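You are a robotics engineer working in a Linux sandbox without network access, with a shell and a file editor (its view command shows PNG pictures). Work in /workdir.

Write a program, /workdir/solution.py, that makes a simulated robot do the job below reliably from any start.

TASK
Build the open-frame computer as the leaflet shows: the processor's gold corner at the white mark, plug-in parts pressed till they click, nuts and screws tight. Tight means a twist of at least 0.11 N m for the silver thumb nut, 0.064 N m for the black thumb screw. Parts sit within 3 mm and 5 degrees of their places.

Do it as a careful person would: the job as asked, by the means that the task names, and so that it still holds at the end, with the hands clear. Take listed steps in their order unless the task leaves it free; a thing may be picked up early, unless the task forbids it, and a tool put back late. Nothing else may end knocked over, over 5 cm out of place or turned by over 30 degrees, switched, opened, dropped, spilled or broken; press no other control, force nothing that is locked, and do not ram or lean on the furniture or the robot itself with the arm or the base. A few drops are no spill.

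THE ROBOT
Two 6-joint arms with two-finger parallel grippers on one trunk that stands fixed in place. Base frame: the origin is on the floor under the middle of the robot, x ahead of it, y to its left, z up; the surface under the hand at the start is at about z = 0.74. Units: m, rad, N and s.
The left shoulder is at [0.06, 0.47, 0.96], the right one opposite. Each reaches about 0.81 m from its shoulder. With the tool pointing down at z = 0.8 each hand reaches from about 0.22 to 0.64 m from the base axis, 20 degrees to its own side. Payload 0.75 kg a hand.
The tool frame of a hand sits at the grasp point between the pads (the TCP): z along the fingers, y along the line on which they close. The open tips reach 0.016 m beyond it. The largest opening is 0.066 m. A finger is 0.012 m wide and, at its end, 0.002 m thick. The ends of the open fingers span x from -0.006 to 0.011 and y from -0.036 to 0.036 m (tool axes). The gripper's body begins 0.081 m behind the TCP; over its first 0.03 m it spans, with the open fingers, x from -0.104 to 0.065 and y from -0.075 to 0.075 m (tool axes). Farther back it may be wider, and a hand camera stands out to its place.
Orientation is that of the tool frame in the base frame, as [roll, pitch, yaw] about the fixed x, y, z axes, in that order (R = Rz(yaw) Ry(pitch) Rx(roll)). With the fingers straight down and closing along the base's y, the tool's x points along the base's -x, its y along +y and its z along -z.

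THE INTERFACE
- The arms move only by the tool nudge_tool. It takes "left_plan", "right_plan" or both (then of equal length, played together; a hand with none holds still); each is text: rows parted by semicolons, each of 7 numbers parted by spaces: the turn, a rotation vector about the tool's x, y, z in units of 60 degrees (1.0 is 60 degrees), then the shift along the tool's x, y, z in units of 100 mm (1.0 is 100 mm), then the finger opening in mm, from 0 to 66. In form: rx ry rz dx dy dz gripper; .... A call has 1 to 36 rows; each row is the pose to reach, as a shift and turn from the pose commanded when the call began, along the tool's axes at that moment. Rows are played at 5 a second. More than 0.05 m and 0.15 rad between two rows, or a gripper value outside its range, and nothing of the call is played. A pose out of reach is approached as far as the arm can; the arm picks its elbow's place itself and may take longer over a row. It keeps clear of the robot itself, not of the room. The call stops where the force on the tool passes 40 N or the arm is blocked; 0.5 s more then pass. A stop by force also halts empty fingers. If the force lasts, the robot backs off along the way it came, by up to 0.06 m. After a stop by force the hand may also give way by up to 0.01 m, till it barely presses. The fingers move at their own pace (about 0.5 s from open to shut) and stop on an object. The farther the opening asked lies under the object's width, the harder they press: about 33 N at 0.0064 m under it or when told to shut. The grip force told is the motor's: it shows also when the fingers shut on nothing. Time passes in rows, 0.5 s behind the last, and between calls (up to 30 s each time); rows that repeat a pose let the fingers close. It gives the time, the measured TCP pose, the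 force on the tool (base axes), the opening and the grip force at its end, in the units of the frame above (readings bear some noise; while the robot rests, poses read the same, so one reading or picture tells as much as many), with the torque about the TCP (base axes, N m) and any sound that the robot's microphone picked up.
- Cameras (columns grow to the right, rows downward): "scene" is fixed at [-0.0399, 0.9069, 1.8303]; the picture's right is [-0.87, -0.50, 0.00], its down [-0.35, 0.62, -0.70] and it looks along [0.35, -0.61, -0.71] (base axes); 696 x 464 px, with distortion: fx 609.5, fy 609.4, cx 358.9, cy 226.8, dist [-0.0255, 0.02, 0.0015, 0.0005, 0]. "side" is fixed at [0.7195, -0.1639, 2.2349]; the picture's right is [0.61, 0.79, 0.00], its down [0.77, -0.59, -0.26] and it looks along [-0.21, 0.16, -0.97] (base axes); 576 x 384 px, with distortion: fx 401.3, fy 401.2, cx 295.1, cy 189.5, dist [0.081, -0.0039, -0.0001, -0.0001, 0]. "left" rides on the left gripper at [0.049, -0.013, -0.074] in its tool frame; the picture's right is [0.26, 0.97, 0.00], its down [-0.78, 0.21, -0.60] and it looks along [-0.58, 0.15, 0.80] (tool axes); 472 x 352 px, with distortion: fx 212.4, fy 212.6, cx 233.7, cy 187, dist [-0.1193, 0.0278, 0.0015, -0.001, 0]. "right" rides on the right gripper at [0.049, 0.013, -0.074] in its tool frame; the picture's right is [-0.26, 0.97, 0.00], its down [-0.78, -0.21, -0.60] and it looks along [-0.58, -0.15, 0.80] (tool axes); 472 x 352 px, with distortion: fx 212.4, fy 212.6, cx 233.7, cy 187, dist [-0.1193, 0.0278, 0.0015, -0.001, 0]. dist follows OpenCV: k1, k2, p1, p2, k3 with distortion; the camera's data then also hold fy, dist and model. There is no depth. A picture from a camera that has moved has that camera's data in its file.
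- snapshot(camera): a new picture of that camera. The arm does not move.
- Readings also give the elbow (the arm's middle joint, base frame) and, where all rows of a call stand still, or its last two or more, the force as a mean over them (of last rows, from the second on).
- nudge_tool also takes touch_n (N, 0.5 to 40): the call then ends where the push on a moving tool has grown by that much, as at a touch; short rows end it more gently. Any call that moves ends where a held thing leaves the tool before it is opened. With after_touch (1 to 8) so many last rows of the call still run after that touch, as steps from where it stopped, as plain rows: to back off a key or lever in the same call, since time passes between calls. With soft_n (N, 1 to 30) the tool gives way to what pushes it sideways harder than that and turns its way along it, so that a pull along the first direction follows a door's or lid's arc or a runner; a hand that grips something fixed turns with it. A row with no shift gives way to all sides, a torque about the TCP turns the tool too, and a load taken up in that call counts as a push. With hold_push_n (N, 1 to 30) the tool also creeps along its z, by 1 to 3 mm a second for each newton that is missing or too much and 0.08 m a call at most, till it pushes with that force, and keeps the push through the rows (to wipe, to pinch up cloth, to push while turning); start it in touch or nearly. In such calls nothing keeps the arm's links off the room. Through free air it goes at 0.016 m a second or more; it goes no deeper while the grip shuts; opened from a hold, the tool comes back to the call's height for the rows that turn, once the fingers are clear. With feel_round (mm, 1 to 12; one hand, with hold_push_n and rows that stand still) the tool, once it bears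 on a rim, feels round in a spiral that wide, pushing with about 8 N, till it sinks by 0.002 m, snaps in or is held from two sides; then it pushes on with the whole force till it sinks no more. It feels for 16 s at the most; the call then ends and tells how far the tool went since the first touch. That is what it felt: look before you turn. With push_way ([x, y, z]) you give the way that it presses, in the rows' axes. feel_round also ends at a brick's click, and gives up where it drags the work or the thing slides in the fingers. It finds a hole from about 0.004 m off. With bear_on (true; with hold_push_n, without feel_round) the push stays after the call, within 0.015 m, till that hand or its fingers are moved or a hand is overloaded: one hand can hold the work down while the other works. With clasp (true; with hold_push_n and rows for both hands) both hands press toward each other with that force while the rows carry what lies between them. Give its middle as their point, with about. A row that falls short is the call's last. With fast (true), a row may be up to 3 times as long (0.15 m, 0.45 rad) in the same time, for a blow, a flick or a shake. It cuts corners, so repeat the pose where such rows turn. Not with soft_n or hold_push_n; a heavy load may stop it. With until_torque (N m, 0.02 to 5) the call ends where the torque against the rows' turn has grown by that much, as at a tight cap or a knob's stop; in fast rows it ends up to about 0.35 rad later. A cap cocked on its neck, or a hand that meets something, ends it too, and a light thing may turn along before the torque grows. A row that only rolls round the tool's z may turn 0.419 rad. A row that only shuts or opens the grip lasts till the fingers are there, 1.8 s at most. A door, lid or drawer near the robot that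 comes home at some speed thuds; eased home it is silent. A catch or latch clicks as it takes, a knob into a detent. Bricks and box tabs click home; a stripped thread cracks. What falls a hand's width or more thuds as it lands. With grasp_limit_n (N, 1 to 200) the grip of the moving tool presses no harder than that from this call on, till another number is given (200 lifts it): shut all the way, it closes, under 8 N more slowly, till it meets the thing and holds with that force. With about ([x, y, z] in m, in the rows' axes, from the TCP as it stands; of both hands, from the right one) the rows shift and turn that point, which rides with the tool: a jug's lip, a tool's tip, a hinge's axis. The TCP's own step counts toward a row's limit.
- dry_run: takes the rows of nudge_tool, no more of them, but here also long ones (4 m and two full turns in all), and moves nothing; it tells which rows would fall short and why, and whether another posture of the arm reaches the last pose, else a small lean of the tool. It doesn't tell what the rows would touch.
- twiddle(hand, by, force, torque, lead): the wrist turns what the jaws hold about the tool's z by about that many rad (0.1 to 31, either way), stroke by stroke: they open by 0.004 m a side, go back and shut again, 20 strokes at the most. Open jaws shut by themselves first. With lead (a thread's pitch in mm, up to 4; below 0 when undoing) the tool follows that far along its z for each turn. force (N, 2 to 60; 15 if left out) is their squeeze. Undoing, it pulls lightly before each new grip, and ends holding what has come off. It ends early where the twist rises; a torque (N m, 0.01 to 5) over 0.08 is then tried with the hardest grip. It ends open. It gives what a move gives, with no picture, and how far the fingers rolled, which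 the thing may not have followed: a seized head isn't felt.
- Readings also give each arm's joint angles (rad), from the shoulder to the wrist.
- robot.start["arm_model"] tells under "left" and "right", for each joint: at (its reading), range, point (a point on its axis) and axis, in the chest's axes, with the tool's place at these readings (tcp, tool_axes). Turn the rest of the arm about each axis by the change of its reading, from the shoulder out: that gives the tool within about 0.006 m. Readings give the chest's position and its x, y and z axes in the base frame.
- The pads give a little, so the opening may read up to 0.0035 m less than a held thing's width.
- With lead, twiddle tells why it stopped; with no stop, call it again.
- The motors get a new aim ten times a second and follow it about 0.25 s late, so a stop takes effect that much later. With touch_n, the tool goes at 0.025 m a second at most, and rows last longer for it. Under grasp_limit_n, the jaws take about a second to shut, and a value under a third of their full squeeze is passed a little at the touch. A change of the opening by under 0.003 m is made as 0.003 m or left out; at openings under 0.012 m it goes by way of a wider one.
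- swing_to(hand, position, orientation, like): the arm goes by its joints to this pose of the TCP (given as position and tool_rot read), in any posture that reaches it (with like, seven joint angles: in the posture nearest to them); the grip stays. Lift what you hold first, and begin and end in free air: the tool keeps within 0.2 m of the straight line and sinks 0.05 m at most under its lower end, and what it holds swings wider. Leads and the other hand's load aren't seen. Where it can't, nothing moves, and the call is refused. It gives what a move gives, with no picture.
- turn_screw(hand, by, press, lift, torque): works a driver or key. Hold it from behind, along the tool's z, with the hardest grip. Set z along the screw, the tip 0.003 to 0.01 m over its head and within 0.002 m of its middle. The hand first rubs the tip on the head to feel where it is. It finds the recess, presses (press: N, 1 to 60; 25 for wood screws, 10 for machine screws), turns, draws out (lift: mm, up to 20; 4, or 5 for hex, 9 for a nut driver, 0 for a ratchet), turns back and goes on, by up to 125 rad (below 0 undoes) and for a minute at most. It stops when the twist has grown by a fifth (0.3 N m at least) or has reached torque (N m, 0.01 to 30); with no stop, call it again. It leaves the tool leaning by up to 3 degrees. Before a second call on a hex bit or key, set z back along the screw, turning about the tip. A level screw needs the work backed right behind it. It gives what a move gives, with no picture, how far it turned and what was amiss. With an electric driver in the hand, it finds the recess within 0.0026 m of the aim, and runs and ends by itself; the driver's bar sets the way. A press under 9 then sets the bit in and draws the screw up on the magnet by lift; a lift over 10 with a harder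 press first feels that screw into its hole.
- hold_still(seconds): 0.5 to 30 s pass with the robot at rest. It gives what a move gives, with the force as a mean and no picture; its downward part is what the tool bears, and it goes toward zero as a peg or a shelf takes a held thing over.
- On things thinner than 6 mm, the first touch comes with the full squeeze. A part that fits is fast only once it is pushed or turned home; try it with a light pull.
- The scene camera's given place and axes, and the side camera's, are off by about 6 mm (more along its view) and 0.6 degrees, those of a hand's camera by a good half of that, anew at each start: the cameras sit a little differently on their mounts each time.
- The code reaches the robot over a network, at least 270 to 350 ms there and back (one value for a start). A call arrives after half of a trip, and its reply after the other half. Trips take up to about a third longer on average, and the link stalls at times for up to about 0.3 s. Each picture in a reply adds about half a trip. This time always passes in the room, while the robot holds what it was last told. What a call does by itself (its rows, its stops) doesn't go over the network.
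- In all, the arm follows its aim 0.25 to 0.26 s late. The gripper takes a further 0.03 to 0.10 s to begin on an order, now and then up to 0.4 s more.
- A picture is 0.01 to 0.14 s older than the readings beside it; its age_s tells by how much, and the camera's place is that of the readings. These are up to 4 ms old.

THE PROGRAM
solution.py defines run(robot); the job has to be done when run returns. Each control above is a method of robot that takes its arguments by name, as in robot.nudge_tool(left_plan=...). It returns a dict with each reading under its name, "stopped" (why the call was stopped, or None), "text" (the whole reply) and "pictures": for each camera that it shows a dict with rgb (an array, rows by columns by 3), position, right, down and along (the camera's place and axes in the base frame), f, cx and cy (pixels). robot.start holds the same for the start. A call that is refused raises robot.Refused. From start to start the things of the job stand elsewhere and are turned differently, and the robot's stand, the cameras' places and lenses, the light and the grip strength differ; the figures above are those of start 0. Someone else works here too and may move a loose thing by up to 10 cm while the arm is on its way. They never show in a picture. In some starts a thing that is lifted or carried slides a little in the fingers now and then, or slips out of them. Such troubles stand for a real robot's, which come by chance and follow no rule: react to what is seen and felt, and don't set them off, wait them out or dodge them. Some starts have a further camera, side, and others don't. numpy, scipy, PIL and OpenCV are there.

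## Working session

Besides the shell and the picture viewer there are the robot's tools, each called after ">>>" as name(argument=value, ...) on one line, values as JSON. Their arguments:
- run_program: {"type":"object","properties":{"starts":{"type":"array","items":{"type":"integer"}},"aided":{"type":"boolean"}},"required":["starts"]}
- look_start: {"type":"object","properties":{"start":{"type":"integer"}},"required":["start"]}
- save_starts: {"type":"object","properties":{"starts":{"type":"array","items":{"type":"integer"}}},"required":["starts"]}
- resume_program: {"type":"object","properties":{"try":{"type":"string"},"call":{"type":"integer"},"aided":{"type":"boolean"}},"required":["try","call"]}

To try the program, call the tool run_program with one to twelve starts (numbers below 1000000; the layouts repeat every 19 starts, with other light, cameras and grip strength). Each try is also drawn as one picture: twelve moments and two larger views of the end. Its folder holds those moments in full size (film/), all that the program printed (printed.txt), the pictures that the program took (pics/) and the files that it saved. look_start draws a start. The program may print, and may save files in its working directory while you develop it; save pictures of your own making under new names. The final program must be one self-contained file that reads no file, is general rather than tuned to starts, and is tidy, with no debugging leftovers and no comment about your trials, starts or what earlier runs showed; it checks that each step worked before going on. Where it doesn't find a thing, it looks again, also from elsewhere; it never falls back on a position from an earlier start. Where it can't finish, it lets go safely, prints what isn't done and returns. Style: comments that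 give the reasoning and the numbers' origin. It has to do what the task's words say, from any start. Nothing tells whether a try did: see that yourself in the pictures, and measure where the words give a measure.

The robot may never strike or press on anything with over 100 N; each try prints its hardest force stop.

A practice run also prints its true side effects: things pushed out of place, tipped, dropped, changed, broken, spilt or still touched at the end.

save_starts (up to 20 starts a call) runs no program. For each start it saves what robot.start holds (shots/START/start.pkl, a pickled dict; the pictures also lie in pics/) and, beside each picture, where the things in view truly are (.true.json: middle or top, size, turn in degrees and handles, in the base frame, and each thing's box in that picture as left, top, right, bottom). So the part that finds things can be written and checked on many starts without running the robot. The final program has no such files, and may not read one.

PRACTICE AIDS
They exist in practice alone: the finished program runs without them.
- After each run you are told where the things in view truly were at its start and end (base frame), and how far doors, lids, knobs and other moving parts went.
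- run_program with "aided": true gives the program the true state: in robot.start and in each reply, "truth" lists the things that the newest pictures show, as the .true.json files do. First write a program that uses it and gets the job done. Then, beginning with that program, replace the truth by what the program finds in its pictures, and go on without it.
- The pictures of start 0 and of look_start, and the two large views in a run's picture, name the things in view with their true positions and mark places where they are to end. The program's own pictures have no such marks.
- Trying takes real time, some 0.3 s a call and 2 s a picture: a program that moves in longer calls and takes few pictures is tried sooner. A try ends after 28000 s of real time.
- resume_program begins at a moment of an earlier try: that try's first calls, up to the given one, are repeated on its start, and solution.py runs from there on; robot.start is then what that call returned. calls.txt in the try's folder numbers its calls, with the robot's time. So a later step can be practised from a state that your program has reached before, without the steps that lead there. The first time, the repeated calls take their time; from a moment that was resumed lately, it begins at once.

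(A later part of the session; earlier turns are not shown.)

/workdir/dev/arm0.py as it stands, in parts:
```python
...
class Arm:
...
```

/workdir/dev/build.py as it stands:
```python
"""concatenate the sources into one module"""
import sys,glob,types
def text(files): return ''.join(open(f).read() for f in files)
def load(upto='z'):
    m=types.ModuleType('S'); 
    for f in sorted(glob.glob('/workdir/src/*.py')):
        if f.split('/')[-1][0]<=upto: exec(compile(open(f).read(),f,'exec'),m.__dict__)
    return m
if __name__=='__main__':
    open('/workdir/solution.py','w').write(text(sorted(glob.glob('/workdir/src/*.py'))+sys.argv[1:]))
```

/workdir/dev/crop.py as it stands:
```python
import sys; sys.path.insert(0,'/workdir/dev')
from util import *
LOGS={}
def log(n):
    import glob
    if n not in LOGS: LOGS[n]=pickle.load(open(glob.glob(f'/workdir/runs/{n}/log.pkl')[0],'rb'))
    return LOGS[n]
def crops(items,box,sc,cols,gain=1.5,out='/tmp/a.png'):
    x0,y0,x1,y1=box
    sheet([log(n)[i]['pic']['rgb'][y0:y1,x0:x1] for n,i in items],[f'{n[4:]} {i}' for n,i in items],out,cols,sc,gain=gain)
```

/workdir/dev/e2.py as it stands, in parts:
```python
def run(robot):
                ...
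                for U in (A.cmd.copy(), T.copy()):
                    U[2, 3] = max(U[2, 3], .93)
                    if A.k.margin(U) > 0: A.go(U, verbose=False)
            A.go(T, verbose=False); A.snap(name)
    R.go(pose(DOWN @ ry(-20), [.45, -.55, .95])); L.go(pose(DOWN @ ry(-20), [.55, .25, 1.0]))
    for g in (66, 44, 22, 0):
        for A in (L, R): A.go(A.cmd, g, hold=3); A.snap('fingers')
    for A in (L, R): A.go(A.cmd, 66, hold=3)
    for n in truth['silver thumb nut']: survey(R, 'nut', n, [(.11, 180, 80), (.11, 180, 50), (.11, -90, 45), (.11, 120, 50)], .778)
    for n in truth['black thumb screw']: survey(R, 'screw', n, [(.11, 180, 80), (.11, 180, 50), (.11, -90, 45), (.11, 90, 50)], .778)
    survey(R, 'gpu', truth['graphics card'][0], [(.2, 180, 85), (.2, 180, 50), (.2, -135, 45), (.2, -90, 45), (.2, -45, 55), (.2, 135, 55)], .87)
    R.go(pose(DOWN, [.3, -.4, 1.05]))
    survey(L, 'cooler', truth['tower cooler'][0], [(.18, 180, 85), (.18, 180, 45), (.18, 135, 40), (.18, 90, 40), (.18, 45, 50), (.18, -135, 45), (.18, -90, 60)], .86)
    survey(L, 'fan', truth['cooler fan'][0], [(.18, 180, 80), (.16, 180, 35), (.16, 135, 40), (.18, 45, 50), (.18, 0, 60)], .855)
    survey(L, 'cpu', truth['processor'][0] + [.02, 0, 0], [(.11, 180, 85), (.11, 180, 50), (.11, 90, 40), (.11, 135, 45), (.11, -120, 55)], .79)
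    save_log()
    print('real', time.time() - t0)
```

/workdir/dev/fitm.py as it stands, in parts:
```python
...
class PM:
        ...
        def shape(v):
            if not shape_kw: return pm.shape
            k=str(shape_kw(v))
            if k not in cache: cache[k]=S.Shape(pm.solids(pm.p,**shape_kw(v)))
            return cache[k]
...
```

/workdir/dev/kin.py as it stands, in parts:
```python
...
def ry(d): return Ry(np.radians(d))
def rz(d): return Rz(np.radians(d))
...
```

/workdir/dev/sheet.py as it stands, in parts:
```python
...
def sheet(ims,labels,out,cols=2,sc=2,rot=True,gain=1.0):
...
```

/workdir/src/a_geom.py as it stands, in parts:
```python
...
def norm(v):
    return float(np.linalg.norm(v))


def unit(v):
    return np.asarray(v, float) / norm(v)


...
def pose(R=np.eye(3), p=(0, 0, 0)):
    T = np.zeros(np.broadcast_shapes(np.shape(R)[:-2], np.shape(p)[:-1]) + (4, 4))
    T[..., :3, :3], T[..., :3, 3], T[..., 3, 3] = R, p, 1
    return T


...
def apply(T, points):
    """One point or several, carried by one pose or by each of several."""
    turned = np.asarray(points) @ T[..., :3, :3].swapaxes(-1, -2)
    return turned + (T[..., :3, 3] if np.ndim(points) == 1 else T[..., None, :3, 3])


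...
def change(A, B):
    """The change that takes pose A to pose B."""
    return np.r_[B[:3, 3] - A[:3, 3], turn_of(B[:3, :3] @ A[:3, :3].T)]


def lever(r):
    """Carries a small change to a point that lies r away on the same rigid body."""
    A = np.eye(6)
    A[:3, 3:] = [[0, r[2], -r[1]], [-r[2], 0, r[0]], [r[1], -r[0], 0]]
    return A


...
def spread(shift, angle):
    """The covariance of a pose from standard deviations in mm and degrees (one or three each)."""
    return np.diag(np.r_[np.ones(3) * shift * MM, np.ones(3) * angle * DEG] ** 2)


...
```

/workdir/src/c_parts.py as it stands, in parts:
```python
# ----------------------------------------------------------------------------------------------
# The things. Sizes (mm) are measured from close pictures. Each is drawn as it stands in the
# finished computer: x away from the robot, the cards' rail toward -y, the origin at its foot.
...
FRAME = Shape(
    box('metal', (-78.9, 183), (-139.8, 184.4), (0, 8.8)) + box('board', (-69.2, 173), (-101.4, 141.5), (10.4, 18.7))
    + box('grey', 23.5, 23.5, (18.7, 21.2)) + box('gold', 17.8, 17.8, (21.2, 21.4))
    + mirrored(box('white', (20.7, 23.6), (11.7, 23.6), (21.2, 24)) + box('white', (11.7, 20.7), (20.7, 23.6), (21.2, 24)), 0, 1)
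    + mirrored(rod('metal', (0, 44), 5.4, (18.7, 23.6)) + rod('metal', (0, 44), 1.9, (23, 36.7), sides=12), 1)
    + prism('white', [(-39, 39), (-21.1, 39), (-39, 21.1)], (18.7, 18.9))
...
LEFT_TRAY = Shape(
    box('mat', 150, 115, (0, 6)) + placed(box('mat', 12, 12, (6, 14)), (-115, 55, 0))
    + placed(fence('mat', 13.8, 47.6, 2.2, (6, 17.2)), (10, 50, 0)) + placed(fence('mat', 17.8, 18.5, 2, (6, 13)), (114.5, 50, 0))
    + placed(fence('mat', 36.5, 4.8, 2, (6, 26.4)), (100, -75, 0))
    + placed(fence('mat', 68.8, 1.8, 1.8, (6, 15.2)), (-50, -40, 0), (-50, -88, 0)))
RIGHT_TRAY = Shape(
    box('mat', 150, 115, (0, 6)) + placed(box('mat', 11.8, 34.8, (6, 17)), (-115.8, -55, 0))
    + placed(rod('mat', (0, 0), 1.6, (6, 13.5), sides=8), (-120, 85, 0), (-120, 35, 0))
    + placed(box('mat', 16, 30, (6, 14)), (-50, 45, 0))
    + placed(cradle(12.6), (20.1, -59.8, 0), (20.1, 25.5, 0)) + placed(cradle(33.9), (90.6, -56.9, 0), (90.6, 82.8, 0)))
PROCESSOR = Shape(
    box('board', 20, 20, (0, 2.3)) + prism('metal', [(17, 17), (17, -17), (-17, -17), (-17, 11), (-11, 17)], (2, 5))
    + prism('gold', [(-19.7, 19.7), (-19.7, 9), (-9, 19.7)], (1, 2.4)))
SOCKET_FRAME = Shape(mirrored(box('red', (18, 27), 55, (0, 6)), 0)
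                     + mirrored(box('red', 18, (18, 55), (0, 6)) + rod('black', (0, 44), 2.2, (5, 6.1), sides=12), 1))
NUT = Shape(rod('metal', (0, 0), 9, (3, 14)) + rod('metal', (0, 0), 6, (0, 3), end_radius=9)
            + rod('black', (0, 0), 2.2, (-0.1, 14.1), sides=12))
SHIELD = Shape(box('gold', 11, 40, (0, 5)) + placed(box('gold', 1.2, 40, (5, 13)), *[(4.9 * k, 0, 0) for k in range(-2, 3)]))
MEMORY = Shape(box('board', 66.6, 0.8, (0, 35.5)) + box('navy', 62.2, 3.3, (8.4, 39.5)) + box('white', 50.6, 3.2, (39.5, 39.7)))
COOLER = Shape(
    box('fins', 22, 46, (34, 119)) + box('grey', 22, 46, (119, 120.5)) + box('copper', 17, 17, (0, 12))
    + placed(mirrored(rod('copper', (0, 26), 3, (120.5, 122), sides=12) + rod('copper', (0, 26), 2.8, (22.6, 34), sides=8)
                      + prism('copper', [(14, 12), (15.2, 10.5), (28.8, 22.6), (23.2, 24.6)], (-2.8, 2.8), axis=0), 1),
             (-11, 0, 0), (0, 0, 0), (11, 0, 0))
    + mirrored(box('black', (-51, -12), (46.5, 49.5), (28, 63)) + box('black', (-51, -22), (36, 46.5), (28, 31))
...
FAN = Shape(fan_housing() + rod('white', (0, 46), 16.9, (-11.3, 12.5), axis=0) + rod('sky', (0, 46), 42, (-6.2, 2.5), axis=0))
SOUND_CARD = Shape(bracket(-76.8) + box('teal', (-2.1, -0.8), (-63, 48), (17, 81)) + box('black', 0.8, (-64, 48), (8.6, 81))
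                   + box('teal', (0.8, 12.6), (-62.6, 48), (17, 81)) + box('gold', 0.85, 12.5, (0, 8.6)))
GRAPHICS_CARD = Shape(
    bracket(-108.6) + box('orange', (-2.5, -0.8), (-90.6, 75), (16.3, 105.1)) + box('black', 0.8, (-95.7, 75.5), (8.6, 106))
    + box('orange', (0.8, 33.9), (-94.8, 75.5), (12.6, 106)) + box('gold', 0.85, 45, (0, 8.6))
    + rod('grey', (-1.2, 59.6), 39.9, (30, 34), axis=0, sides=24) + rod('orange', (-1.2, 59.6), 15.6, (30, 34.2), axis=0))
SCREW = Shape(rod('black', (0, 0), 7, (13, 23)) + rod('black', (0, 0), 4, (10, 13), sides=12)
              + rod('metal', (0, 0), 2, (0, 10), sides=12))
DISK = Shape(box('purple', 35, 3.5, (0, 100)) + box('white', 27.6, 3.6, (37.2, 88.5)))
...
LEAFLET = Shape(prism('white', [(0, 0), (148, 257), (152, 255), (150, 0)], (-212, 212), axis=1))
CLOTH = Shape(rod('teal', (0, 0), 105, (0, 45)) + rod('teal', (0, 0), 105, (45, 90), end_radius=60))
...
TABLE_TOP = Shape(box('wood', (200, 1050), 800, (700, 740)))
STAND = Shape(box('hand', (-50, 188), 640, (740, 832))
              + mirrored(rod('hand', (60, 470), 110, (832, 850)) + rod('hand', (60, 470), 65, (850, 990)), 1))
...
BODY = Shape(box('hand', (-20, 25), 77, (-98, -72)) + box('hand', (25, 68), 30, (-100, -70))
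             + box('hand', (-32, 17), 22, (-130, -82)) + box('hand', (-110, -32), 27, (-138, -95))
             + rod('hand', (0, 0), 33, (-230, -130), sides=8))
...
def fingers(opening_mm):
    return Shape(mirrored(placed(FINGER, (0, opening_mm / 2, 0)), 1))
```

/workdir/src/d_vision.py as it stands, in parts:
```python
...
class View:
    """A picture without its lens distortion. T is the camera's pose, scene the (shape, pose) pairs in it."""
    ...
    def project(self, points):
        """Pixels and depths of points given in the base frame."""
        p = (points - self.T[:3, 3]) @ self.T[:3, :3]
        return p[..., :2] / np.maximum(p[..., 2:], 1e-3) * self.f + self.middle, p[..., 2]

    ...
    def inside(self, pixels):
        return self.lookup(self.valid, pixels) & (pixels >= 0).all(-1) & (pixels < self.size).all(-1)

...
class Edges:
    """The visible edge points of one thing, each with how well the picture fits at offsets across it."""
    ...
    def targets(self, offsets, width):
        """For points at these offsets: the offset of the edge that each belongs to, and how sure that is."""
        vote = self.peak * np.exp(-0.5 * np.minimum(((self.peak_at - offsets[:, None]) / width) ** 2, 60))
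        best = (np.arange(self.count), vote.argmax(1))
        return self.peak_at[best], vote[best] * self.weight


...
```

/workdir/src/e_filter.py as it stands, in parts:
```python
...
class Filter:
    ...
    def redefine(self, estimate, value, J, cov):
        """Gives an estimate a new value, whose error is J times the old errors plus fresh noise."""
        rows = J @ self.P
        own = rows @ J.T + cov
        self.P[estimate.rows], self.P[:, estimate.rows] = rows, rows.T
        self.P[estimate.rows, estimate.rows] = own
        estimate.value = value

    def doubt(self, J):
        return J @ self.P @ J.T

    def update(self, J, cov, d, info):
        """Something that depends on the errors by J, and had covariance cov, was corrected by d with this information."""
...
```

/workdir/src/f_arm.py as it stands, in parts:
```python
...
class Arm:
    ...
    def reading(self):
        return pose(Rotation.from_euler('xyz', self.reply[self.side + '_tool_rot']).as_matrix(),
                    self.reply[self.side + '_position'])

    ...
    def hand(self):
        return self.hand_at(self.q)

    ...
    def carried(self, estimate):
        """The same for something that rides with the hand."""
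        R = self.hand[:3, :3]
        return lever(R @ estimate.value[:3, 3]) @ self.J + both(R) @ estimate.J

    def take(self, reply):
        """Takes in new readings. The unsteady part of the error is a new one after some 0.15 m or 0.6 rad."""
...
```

```bash
cd /workdir; cat >> src/c_parts.py <<'E'
class Part:
    """A kind of thing. rests are its own directions that may point up when it lies loose."""

    def __init__(self, shape, mass=0.0, rests=(Z,), centre=None, pinches=(), round=False, twofold=False):
        self.shape, self.mass, self.rests, self.pinches, self.round, self.twofold = shape, mass, rests, pinches, round, twofold
        self.centre = shape.centre if centre is None else np.array(centre) * MM


SIDES = (Z, -Z, X, -X, Y, -Y)
PARTS = {
    'frame': Part(FRAME), 'left tray': Part(LEFT_TRAY), 'right tray': Part(RIGHT_TRAY),
    'leaflet': Part(LEAFLET), 'cloth': Part(CLOTH, round=True),
    'processor': Part(PROCESSOR, 0.03), 'socket frame': Part(SOCKET_FRAME, 0.03, twofold=True),
    'nut': Part(NUT, 0.02, (Z, X, -Z), round=True), 'heat shield': Part(SHIELD, 0.03, twofold=True),
    'memory': Part(MEMORY, 0.04, twofold=True),
    'cooler': Part(COOLER, 0.3, (unit([0.89, 0, -0.45]), Z, Y, -Y, -X, -Z, unit([0.64, 0, 0.77])), (0, 0, 65)),
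    'fan': Part(FAN, 0.08, (Z, X, -X)), 'sound card': Part(SOUND_CARD, 0.1, (Z, X, -X)),
    'graphics card': Part(GRAPHICS_CARD, 0.3, (X, -X, Z, -Y, unit([1, 0, 1]), unit([-1, 0, 1])), (15, -10, 58)),
    'screw': Part(SCREW, 0.01, (X, Z, -Z), round=True), 'disk': Part(DISK, 0.06, (Z, Y, -Y))}
E
cat > src/g_bench.py <<'E'


# ----------------------------------------------------------------------------------------------
# The bench: what lies where, as the hands' cameras have seen it.
# ----------------------------------------------------------------------------------------------

class Thing:
    def __init__(self, name, belief):
        self.name, self.kind = name, name.rstrip(' 12')
        self.estimate = belief.new(np.eye(4), 0)  # in the base frame; in the tool frame while an arm holds it
        self.found, self.arm = False, None

    @property
    def part(self):
        return PARTS[self.kind]

    @property
    def T(self):
        return self.arm.hand @ self.estimate.value if self.arm else self.estimate.value

    @property
    def J(self):
        return self.arm.carried(self.estimate) if self.arm else self.estimate.J


class Bench:
    def __init__(self, robot):
        self.robot, self.belief = robot, Filter()
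        self.arms = [Arm(robot, side, self.belief) for side in ('left', 'right')]
        names = [kind + number for kind in PARTS for number in ((' 1', ' 2') if kind in ('nut', 'memory', 'screw') else ('',))]
        self.things = {name: Thing(name, self.belief) for name in names}

    def scene(self, arm):
        """Every known shape with its pose, but the body of this arm's own hand."""
        scene = {'table': (TABLE_TOP, np.eye(4)), 'stand': (STAND, np.eye(4))}
        scene.update({name: (thing.part.shape, thing.T) for name, thing in self.things.items() if thing.found})
        for each in self.arms:
            scene[each.side + ' fingers'] = (fingers(round(each.width / MM * 2) / 2), each.hand)
            if each is not arm:
                scene['other hand'] = (BODY, each.hand)
        return scene

    def view(self, arm, picture=None):
        view = View(picture or self.robot.snapshot(camera=arm.side)['pictures'][arm.side])
        view.arm = arm
        return self.refresh(view)

    def refresh(self, view):
        view.T, view.scene = view.arm.hand @ view.arm.mount.value, self.scene(view.arm)
        return view

    def fit(self, view, name, T, J, extra=0):
        """Fits a shape whose pose has the errors J; returns the fit and the means to take it into the filter."""
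        J = J - lever(T[:3, 3] - view.T[:3, 3]) @ view.arm.carried(view.arm.mount)
        cov = self.belief.doubt(J) + FIT + extra
        fit = Fit(view, name, T, cov)

        def accept():
            self.belief.update(J, cov, change(T, fit.T), fit.info)
            self.refresh(view)
        return fit, accept

    def put(self, thing, T, cov, J=None):
        """Says where a loose thing is."""
        thing.found = True
        self.belief.redefine(thing.estimate, T, thing.estimate.J * 0 if J is None else J, cov)

    def put_on(self, thing, base, local, cov):
        T = base.T @ local
        self.put(thing, T, cov, lever(T[:3, 3] - base.T[:3, 3]) @ base.J)
E
cat > dev/replay.py <<'E'
import sys,time,pickle,glob,json; sys.path.insert(0,'/workdir/dev')
import build,numpy as np,cv2
from crop import log,save,sheet
S=build.load('y'); np.set_printoptions(precision=2,suppress=True,linewidth=170)
NAMES={'open computer frame':'frame','memory holder':'left tray','card holder':'right tray','red socket frame':'socket frame','silver thumb nut':'nut','gold heat shield':'heat shield','memory module':'memory','tower cooler':'cooler','cooler fan':'fan','black thumb screw':'screw','purple system disk':'disk'}
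def truth(s):
    th={}
    for f in sorted(glob.glob(f'/workdir/shots/{s%19}/pics/*.true.json')):
        for t in json.load(open(f))['things']: th[(t['name'],tuple(t['centre']))]=t
    out={}
    for (n,c),t in sorted(th.items()):
        k=NAMES.get(n,n); sh=S.PARTS[k].shape; R=S.rz(t['yaw']+90)@S.ry(-t['tilt'])
        if k in('nut','screw','memory'): k+=' 2' if k+' 1' in out else ' 1'
        out[k]=S.pose(R,np.array(c)-R@sh.centre)
        if 'tray' in k or k=='frame': out[k][2,3]=.74
    return out
class Fake:
    def __init__(s,n): s.start=pickle.load(open(f'/workdir/shots/{n}/start.pkl','rb'))
def reply(l):
    return {l['side']+'_tool_rot':S.Rotation.from_matrix(l['T'][:3,:3]).as_euler('xyz'),l['side']+'_position':l['T'][:3,3],l['side']+'_width':l['w']}
def overlay(v,names=None,sc=2,gam=1.4):
    im=(255*(v.rgb/255.)**(1/gam)).astype(np.uint8); im=cv2.resize(im,None,fx=sc,fy=sc,interpolation=cv2.INTER_CUBIC)
    for n in names or [n for n in v.scene if n not in('table','stand','other hand')]:
        e=S.Edges(v,n,v.scene[n][1],.5,3000)
        if e.count==0: continue
        t,su=e.targets(np.zeros(e.count),1.)
        for p,ok in zip(e.pixels,su/e.weight):
            x,y=((p+.5)*sc-.5).round().astype(int); im[y:y+2,x:x+2]=(0,255,255) if ok>.25 else (255,0,255)
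    return im
E
cat > /tmp/t1.py <<'E'
from replay import *
n=sys.argv[1]; s=int(n.split('start')[1]); B=S.Bench(Fake(s)); TR=truth(s); print(list(TR))
for k,T in TR.items(): B.put(B.things[k],T,S.spread([2,2,1],[.5,.5,1]) if k in('frame','left tray','right tray') else S.spread(2,3))
out=[]
for i,l in enumerate(log(n)):
    arm=B.arms[l['side']=='right']; arm.take(reply(l)); v=B.view(arm,l['pic']); t=time.time(); txt=''
    for other in B.arms:
        if other is not arm: other.q=np.array([0,-1,1,0,1,0.])
    if i<8:
        S.SHINY[0]=False; f,acc=B.fit(v,arm.side+' fingers',arm.hand,arm.J); S.SHINY[0]=True; txt+=' fing %.2f'%f.quality
        if f.quality>.3: acc()
    for k in ['frame','left tray','right tray']+[k for k in TR if k not in('frame','left tray','right tray')]:
        th=B.things[k]; px,d=v.project(S.apply(th.T,th.part.shape.centre))
        if not v.inside(px) or d>.4 or d<0: continue
        T0=th.T; f,acc=B.fit(v,k,th.T,th.J)
        if f.count<25: continue
        txt+=' | %s %.2f/%d %.1f'%(k,f.quality,f.count,S.norm(S.change(T0,f.T)[:3])*1000)
        if f.quality>.25: acc()
    print(i,l['side'][0],'%.1fs'%(time.time()-t),txt)
    out.append((v.T,{k:T for k,(sh,T) in v.scene.items()}))
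for a in B.arms: print(np.degrees(a.offsets.value),np.degrees(np.sqrt(np.diag(B.belief.doubt(a.offsets.J)))))
for k in TR: print(k,S.change(TR[k],B.things[k].T)*[1e3,1e3,1e3,57,57,57])
pickle.dump(out,open(f'/tmp/fit_{n}.pkl','wb'))
E
export OMP_NUM_THREADS=1 OPENBLAS_NUM_THREADS=1 PYTHONPATH=/workdir/dev; python3 /tmp/t1.py 004_start10
```

```text
Traceback (most recent call last):
  File "/tmp/t1.py", line 1, in <module>
    from replay import *
  File "/workdir/dev/replay.py", line 2, in <module>
    import build,numpy as np,cv2
ModuleNotFoundError: No module named 'cv2'
```

```bash
cd /workdir; echo $PYTHONPATH; cat > env.sh <<'E'
export OMP_NUM_THREADS=1 OPENBLAS_NUM_THREADS=1 PYTHONPATH=/workdir/dev:$PYTHONPATH
E
. ./env.sh; python3 /tmp/t1.py 004_start10
```

```text
['screw 1', 'screw 2', 'right tray', 'fan', 'heat shield', 'graphics card', 'memory 1', 'memory 2', 'frame', 'processor', 'disk', 'socket frame', 'nut 1', 'nut 2', 'sound card', 'cooler']
0 r 3.1s  fing 0.36 | frame 0.52/1216 8.0 | right tray 0.46/247 2.1 | memory 1 0.36/210 2.6 | memory 2 0.38/170 1.3 | disk 0.45/120 0.7 | socket frame 0.63/171 1.2 | nut 2 0.52/43 1.4 | sound card 0.38/66 0.3
1 r 1.5s  fing 0.35 | frame 0.49/1210 1.6 | right tray 0.43/143 0.5 | disk 0.40/112 0.8 | socket frame 0.56/180 1.0 | nut 2 0.39/46 0.2
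2 r 1.4s  fing 0.37 | frame 0.47/1286 1.1 | memory 1 0.24/35 0.5 | disk 0.42/132 0.6
3 r 1.2s  fing 0.39 | frame 0.38/1312 2.3 | memory 1 0.34/181 0.5 | disk 0.47/136 0.5
4 r 1.5s  fing 0.35 | frame 0.39/1249 1.9 | memory 1 0.28/58 0.4 | disk 0.51/211 0.8 | cooler 0.45/103 3.5
5 r 0.6s  fing 0.33 | frame 0.48/943 2.1
6 r 0.6s  fing 0.39 | frame 0.44/874 3.0 | graphics card 0.50/57 3.5
7 r 1.1s  fing 0.43 | frame 0.42/930 0.4 | memory 1 0.35/75 0.3 | memory 2 0.64/25 1.0 | disk 0.49/158 1.3 | cooler 0.27/270 0.8
8 r 1.0s  | frame 0.38/1124 0.6 | memory 1 0.33/202 0.7 | memory 2 0.57/107 1.4 | disk 0.49/116 0.4 | cooler 0.31/105 0.4
9 r 1.7s  | frame 0.51/1212 0.9 | right tray 0.40/185 0.8 | graphics card 0.41/195 1.2 | nut 1 0.49/30 0.7 | sound card 0.20/153 0.7
10 r 0.9s  | right tray 0.41/329 1.8 | graphics card 0.20/499 0.5 | socket frame 0.43/172 0.6 | sound card 0.14/311 0.2
11 r 0.3s  | graphics card 0.24/685 3.1
12 r 0.6s  | frame 0.42/1035 1.2 | heat shield 0.12/50 0.7 | memory 1 0.33/194 0.2 | memory 2 0.46/80 0.4
13 r 0.3s  | frame 0.43/1009 1.2
14 r 0.5s  | right tray 0.52/173 1.1 | graphics card 0.25/509 0.9 | socket frame 0.25/171 1.2 | sound card 0.30/411 2.5
15 r 0.4s  | right tray 0.52/233 2.5 | graphics card 0.21/393 2.2 | sound card 0.22/541 1.2
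16 r 0.9s  | frame 0.38/809 1.8 | right tray 0.38/231 0.9 | graphics card 0.22/576 0.9 | socket frame 0.37/181 1.6 | sound card 0.30/544 2.6
17 r 0.9s  | right tray 0.49/293 1.1 | screw 2 0.45/35 1.8 | graphics card 0.30/595 1.6 | socket frame 0.23/185 0.1 | nut 1 0.42/52 0.9 | nut 2 0.58/35 0.6 | sound card 0.22/376 0.4
18 r 0.6s  | right tray 0.43/330 1.0 | graphics card 0.10/571 0.5 | socket frame 0.33/76 0.2 | nut 2 0.40/25 0.1 | sound card 0.30/420 0.1
19 r 1.3s  | frame 0.39/664 1.6 | right tray 0.46/338 1.2 | graphics card 0.12/775 1.2 | socket frame 0.37/95 0.2 | nut 1 0.35/37 0.1 | nut 2 0.49/25 0.0 | sound card 0.25/287 0.2
20 r 0.9s  | right tray 0.51/266 0.6 | graphics card 0.09/730 1.1 | socket frame 0.38/111 0.3 | sound card 0.33/323 0.2
21 r 1.1s  | frame 0.52/459 0.7 | right tray 0.56/445 0.6 | screw 2 0.34/25 0.9 | graphics card 0.47/76 1.3 | socket frame 0.55/317 0.4 | nut 2 0.62/62 0.3 | sound card 0.28/339 0.5
22 r 1.2s  | right tray 0.56/329 1.3 | screw 2 0.71/54 1.2 | graphics card 0.19/556 1.0 | socket frame 0.49/324 0.2 | nut 2 0.50/77 0.2 | sound card 0.17/347 0.7
23 r 0.8s  | frame 0.41/684 0.9 | right tray 0.49/268 0.9 | socket frame 0.48/358 0.3 | nut 2 0.65/49 0.0 | sound card 0.18/294 1.0
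24 l 1.6s  | frame 0.53/601 25.3 | heat shield 0.30/105 3.7 | memory 1 0.43/242 1.2 | memory 2 0.27/263 1.9 | disk 0.35/129 0.5 | cooler 0.40/274 2.9
25 l 0.9s  | fan 0.35/169 4.0 | heat shield 0.29/381 2.5 | memory 1 0.48/177 2.8 | memory 2 0.50/285 1.5 | disk 0.36/131 0.5 | cooler 0.33/321 2.2
26 l 1.2s  | heat shield 0.21/364 2.4 | memory 1 0.49/207 1.7 | memory 2 0.49/207 1.4 | processor 0.29/145 1.2 | disk 0.26/86 0.2 | cooler 0.31/655 2.5
27 l 0.9s  | heat shield 0.22/242 0.3 | memory 1 0.22/203 3.8 | memory 2 0.37/284 3.7 | processor 0.27/123 1.5 | disk 0.23/27 0.0 | cooler 0.39/324 1.7
28 l 0.7s  | fan 0.47/173 1.6 | disk 0.45/90 0.9 | cooler 0.45/509 1.0
29 l 1.4s  | frame 0.41/706 0.9 | fan 0.27/250 0.5 | memory 1 0.62/312 0.3 | memory 2 0.51/336 0.7 | disk 0.46/109 0.1 | cooler 0.28/536 0.5
30 l 0.6s  | fan 0.45/378 2.0 | heat shield 0.21/408 0.5 | memory 1 0.48/52 1.1 | memory 2 0.42/105 1.2 | processor 0.32/152 0.7 | disk 0.50/75 0.4 | cooler 0.32/417 0.2
31 l 0.3s  | heat shield 0.31/107 3.0 | memory 1 0.56/131 0.7 | memory 2 0.47/136 0.3 | disk 0.39/68 0.7 | cooler 0.32/511 1.1
32 l 0.2s  | fan 0.68/33 0.9 | cooler 0.36/565 0.8
33 l 0.3s  | fan 0.42/214 0.5 | disk 0.21/101 0.1 | cooler 0.45/644 0.4
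34 l 0.4s  | frame 0.53/634 1.2 | disk 0.50/225 0.7 | cooler 0.36/392 1.3
35 l 0.5s  | fan 0.37/90 0.9 | heat shield 0.37/332 0.7 | memory 2 0.43/317 1.1 | disk 0.49/227 0.8 | cooler 0.35/259 0.2
36 l 0.6s  | frame 0.55/507 2.5 | heat shield 0.40/366 1.7 | memory 1 0.31/381 0.4 | memory 2 0.33/374 0.3 | disk 0.30/135 0.2 | cooler 0.28/199 0.5
37 l 0.7s  | frame 0.39/981 1.7 | memory 1 0.54/374 0.9 | memory 2 0.34/553 0.5 | disk 0.44/195 0.7
38 l 1.0s  | frame 0.48/566 2.5 | memory 1 0.45/439 0.8 | memory 2 0.39/407 1.1 | disk 0.51/89 0.0 | cooler 0.26/243 1.0
39 l 0.8s  | heat shield 0.52/504 1.4 | memory 1 0.37/329 1.8 | memory 2 0.32/330 0.3 | disk 0.32/137 0.6 | cooler 0.41/135 0.1
40 l 0.7s  | heat shield 0.25/118 0.7 | memory 1 0.40/347 0.2 | memory 2 0.38/432 0.2 | processor 0.34/127 0.0 | cooler 0.29/395 0.7
41 l 0.8s  | frame 0.53/1167 3.3 | disk 0.48/241 0.6
42 l 1.2s  | frame 0.55/1110 2.1 | socket frame 0.43/62 0.3
43 l 0.7s  | frame 0.49/1155 0.7 | right tray 0.32/93 1.4 | graphics card 0.17/159 1.1
44 l 0.9s  | frame 0.48/1217 1.2 | right tray 0.31/158 0.4 | graphics card 0.16/182 0.3 | sound card 0.56/32 0.1
45 l 0.5s  | frame 0.53/1084 1.7
[-0.78  0.1  -0.08  2.75  0.64  1.9 ] [0.06 0.11 0.12 0.07 0.09 0.4 ]
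[-0.53 -0.05 -0.31  2.01  0.61  0.1 ] [0.06 0.09 0.13 0.08 0.1  0.13]
screw 1 [0. 0. 0. 0. 0. 0.]
screw 2 [-0.53  0.23  0.26 -1.56 -0.64  0.38]
right tray [-0.24  0.77 -0.28  0.22 -0.06  0.06]
fan [-1.88  1.71  0.28 -0.31 -0.13  0.42]
heat shield [ 0.17  1.3  -2.34 -0.31 -2.1   0.12]
graphics card [-0.02  0.19  2.28  0.06 -0.53  0.4 ]
memory 1 [-1.46 -0.58 -0.4  -2.65  0.05  0.06]
memory 2 [-1.67  0.38 -0.88 -1.09  0.14  0.17]
frame [-1.06  1.76  0.37 -0.12  0.04  0.02]
processor [-2.    1.08 -1.23  0.36  1.07 -0.5 ]
disk [-1.63  1.15 -1.31 -0.29  0.16  0.2 ]
socket frame [-0.11  0.8   0.08  0.61  1.68  0.27]
nut 1 [-0.44  0.8   0.2   0.03 -0.16  0.26]
nut 2 [-0.8   1.49 -0.01 -0.9   0.86  0.13]
sound card [-0.21  0.6   0.21 -0.5   0.55 -0.1 ]
cooler [-1.47  1.78  1.15 -0.09  0.14  0.17]
```

```bash
cd /workdir; . ./env.sh; (python3 /tmp/t1.py 005_start4 > /tmp/o4; python3 /tmp/t1.py 005_start9 >/tmp/o9) & python3 /tmp/t1.py 005_start13 > /tmp/o13; wait; tail -18 /tmp/o4; cat > /tmp/t2.py <<'E'
from replay import *
import collections
def views(n):
    F=pickle.load(open(f'/tmp/fit_{n}.pkl','rb'))
    for i,(l,(T,sc)) in enumerate(zip(log(n),F)):
        yield i,l,T,sc
def mk(n,i):
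    F=pickle.load(open(f'/tmp/fit_{n}.pkl','rb')); l=log(n)[i]; T,sc=F[i]; v=S.View(l['pic']); v.T=T
    sh=lambda k:{'table':S.TABLE_TOP,'stand':S.STAND,'other hand':S.BODY}.get(k) or (S.fingers(round(l['w']*1000)) if 'fingers' in k else S.PARTS[k.rstrip(' 12')].shape)
    v.scene={k:(sh(k),T) for k,T in sc.items()}; return v
if __name__=='__main__':
    ids=[('004_start10',i) for i in (15,19,22,26,27,36)]
    sheet([overlay(mk(*k)) for k in ids],ids,'/tmp/a.png',3,.55)
E
python3 /tmp/t2.py
```

```text
[-0.39  0.45 -0.63  0.41 -0.18  1.2 ] [0.1  0.14 0.11 0.08 0.08 0.18]
[-0.86 -0.08  0.29  1.33  0.24  0.32] [0.11 0.14 0.12 0.09 0.08 0.19]
screw 1 [0. 0. 0. 0. 0. 0.]
screw 2 [-2.1   0.24 -1.01 -1.3   0.48 -1.  ]
right tray [-0.8  -0.87 -1.21  0.18  0.03 -0.42]
fan [ 0.89 -0.8   0.69 -0.15  1.22 -0.31]
heat shield [-1.   -0.95  2.79 -0.07 -0.53 -0.65]
graphics card [0. 0. 0. 0. 0. 0.]
memory 1 [ 0.6  -1.43 -0.04 -3.07  0.31 -0.57]
memory 2 [ 1.35  0.62  0.11  0.42  0.06 -0.24]
frame [ 0.06 -0.58  0.1   0.34  0.46 -0.51]
processor [ 1.83  0.07  1.29  0.36  0.71 -0.04]
disk [ 0.81 -0.45 -1.56  0.85  0.1  -0.4 ]
socket frame [ 0.3  -0.21 -1.49  0.43  0.82  0.37]
nut 1 [-1.07  0.24 -1.45 -3.8  -3.31 -0.69]
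nut 2 [-0.31  0.67 -1.13 -0.5  -1.25 -0.19]
sound card [ 1.39 -1.54 -0.52  0.05 -0.16 -1.4 ]
cooler [ 2.07  1.13 -0.98 -4.27  1.33 -0.03]
```

View /tmp/a.png

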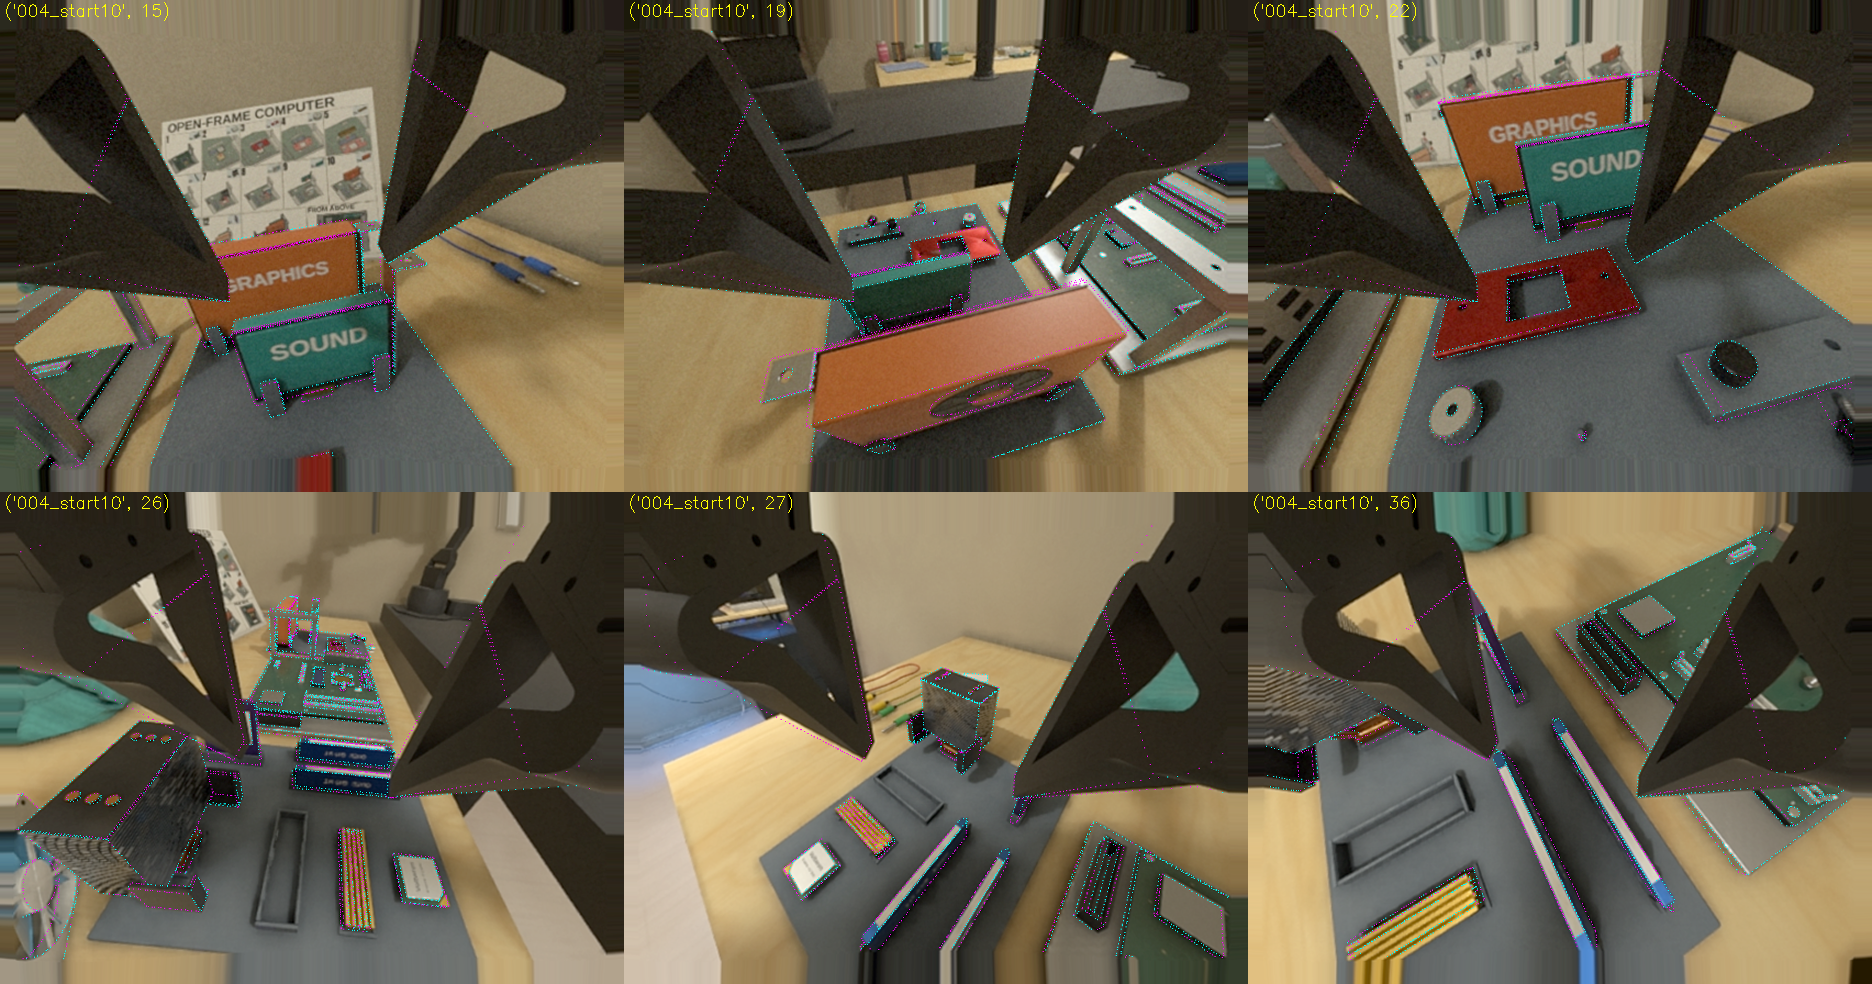

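```bash
cd /workdir; . ./env.sh; grep -E "^(24|25|26|27|28|41|42|43|44) " /tmp/o4 /tmp/o9 | cut -c1-220; cat > /tmp/t3.py <<'E'
sys_path=__import__('sys').path.insert(0,'/tmp')
from t2 import *
def crop(n,i,name,sc=4,size=460,ov=True,off=(0,0,0)):
    v=mk(n,i); sh,T=v.scene[name]; im=overlay(v,[name] if ov else ['stand'],sc); c=(v.project(S.apply(T,sh.centre+np.array(off)/1000))[0]*sc).astype(int); h=size//2
    im=np.pad(im,((size,size),(size,size),(0,0))); c=np.clip(c,0,np.array(im.shape[1::-1])-2*size)+size
    return im[c[1]-h:c[1]+h,c[0]-h:c[0]+h]
if __name__=='__main__':
    it=[('004_start10',19,'graphics card',4,460,True,(0,-60,50)),('004_start10',19,'graphics card',4,460,False,(0,-60,50)),('004_start10',15,'sound card',4,460,False,(0,-30,20)),('004_start10',18,'sound card',4,460,False,(0,-30,20)),
    ('005_start4',41,'processor',5,460,False),('005_start4',42,'processor',5,460,False),('005_start4',43,'heat shield',4,460,False),('004_start10',39,'heat shield',4,460,False)]
    sheet([crop(*k) for k in it],[k[:3] for k in it],'/tmp/a.png',4,1)
E
python3 /tmp/t3.py
```

```text
/tmp/o4:24 r 0.2s  | graphics card 0.04/366 1.4 | sound card 0.47/124 2.1
/tmp/o4:25 r 0.5s  | graphics card 0.21/575 12.2
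/tmp/o4:26 r 0.7s  | graphics card 0.17/433 4.4
/tmp/o4:27 r 1.3s  | right tray 0.43/249 3.1 | graphics card 0.15/634 3.6 | nut 2 0.37/51 0.2 | sound card 0.17/374 0.1
/tmp/o4:28 r 0.7s  | graphics card 0.19/492 11.9 | sound card 0.36/135 0.5
/tmp/o4:41 l 1.2s  | fan 0.21/360 0.5 | heat shield 0.35/506 2.1 | memory 1 0.31/59 0.5 | memory 2 0.37/223 0.4 | processor 0.22/202 1.4
/tmp/o4:42 l 1.5s  | fan 0.26/458 2.5 | heat shield 0.18/432 0.7 | memory 1 0.22/51 0.6 | memory 2 0.22/172 0.8 | processor 0.31/238 2.8 | disk 0.39/145 1.7 | cooler 0.38/76 0.5
/tmp/o4:43 l 1.3s  | fan 0.20/236 0.9 | heat shield 0.43/475 2.4 | memory 1 0.51/171 1.6 | memory 2 0.37/278 0.8 | processor 0.21/203 0.7
/tmp/o4:44 l 0.9s  | frame 0.31/302 5.7 | fan 0.24/324 0.7 | heat shield 0.26/501 0.9 | memory 1 0.51/116 0.4 | memory 2 0.43/218 0.7 | processor 0.29/269 0.6 | disk 0.50/110 0.2 | cooler 0.20/44 0.5
/tmp/o9:24 r 0.4s  | right tray 0.48/245 1.8 | graphics card 0.28/369 0.9 | sound card 0.17/314 1.2
/tmp/o9:25 r 0.3s  | graphics card 0.40/698 3.4 | sound card 0.26/169 0.8
/tmp/o9:26 r 0.3s  | graphics card 0.35/580 2.9
/tmp/o9:27 r 0.6s  | right tray 0.39/214 1.1 | graphics card 0.38/551 1.5 | socket frame 0.05/50 0.0 | nut 1 0.28/39 0.2 | sound card 0.22/372 0.5
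/tmp/o9:28 r 0.3s  | right tray 0.40/217 1.1 | graphics card 0.23/431 0.5 | sound card 0.23/158 0.9
/tmp/o9:41 l 0.8s  | fan 0.23/352 1.4 | heat shield 0.35/419 0.5 | memory 1 0.34/54 1.4 | memory 2 0.38/182 0.4 | processor 0.22/183 3.3
/tmp/o9:42 l 0.7s  | fan 0.23/439 1.6 | heat shield 0.24/398 1.8 | memory 1 0.20/32 1.2 | memory 2 0.24/139 0.7 | processor 0.30/234 2.4 | disk 0.35/147 1.4 | cooler 0.39/63 0.6
/tmp/o9:43 l 0.6s  | fan 0.13/252 1.0 | heat shield 0.37/472 2.1 | memory 1 0.42/163 1.2 | memory 2 0.32/256 0.5 | processor 0.28/196 1.4
/tmp/o9:44 l 0.6s  | fan 0.19/343 0.8 | heat shield 0.23/489 0.7 | memory 1 0.40/120 0.6 | memory 2 0.47/232 0.7 | processor 0.29/271 0.6 | disk 0.42/99 0.4
```

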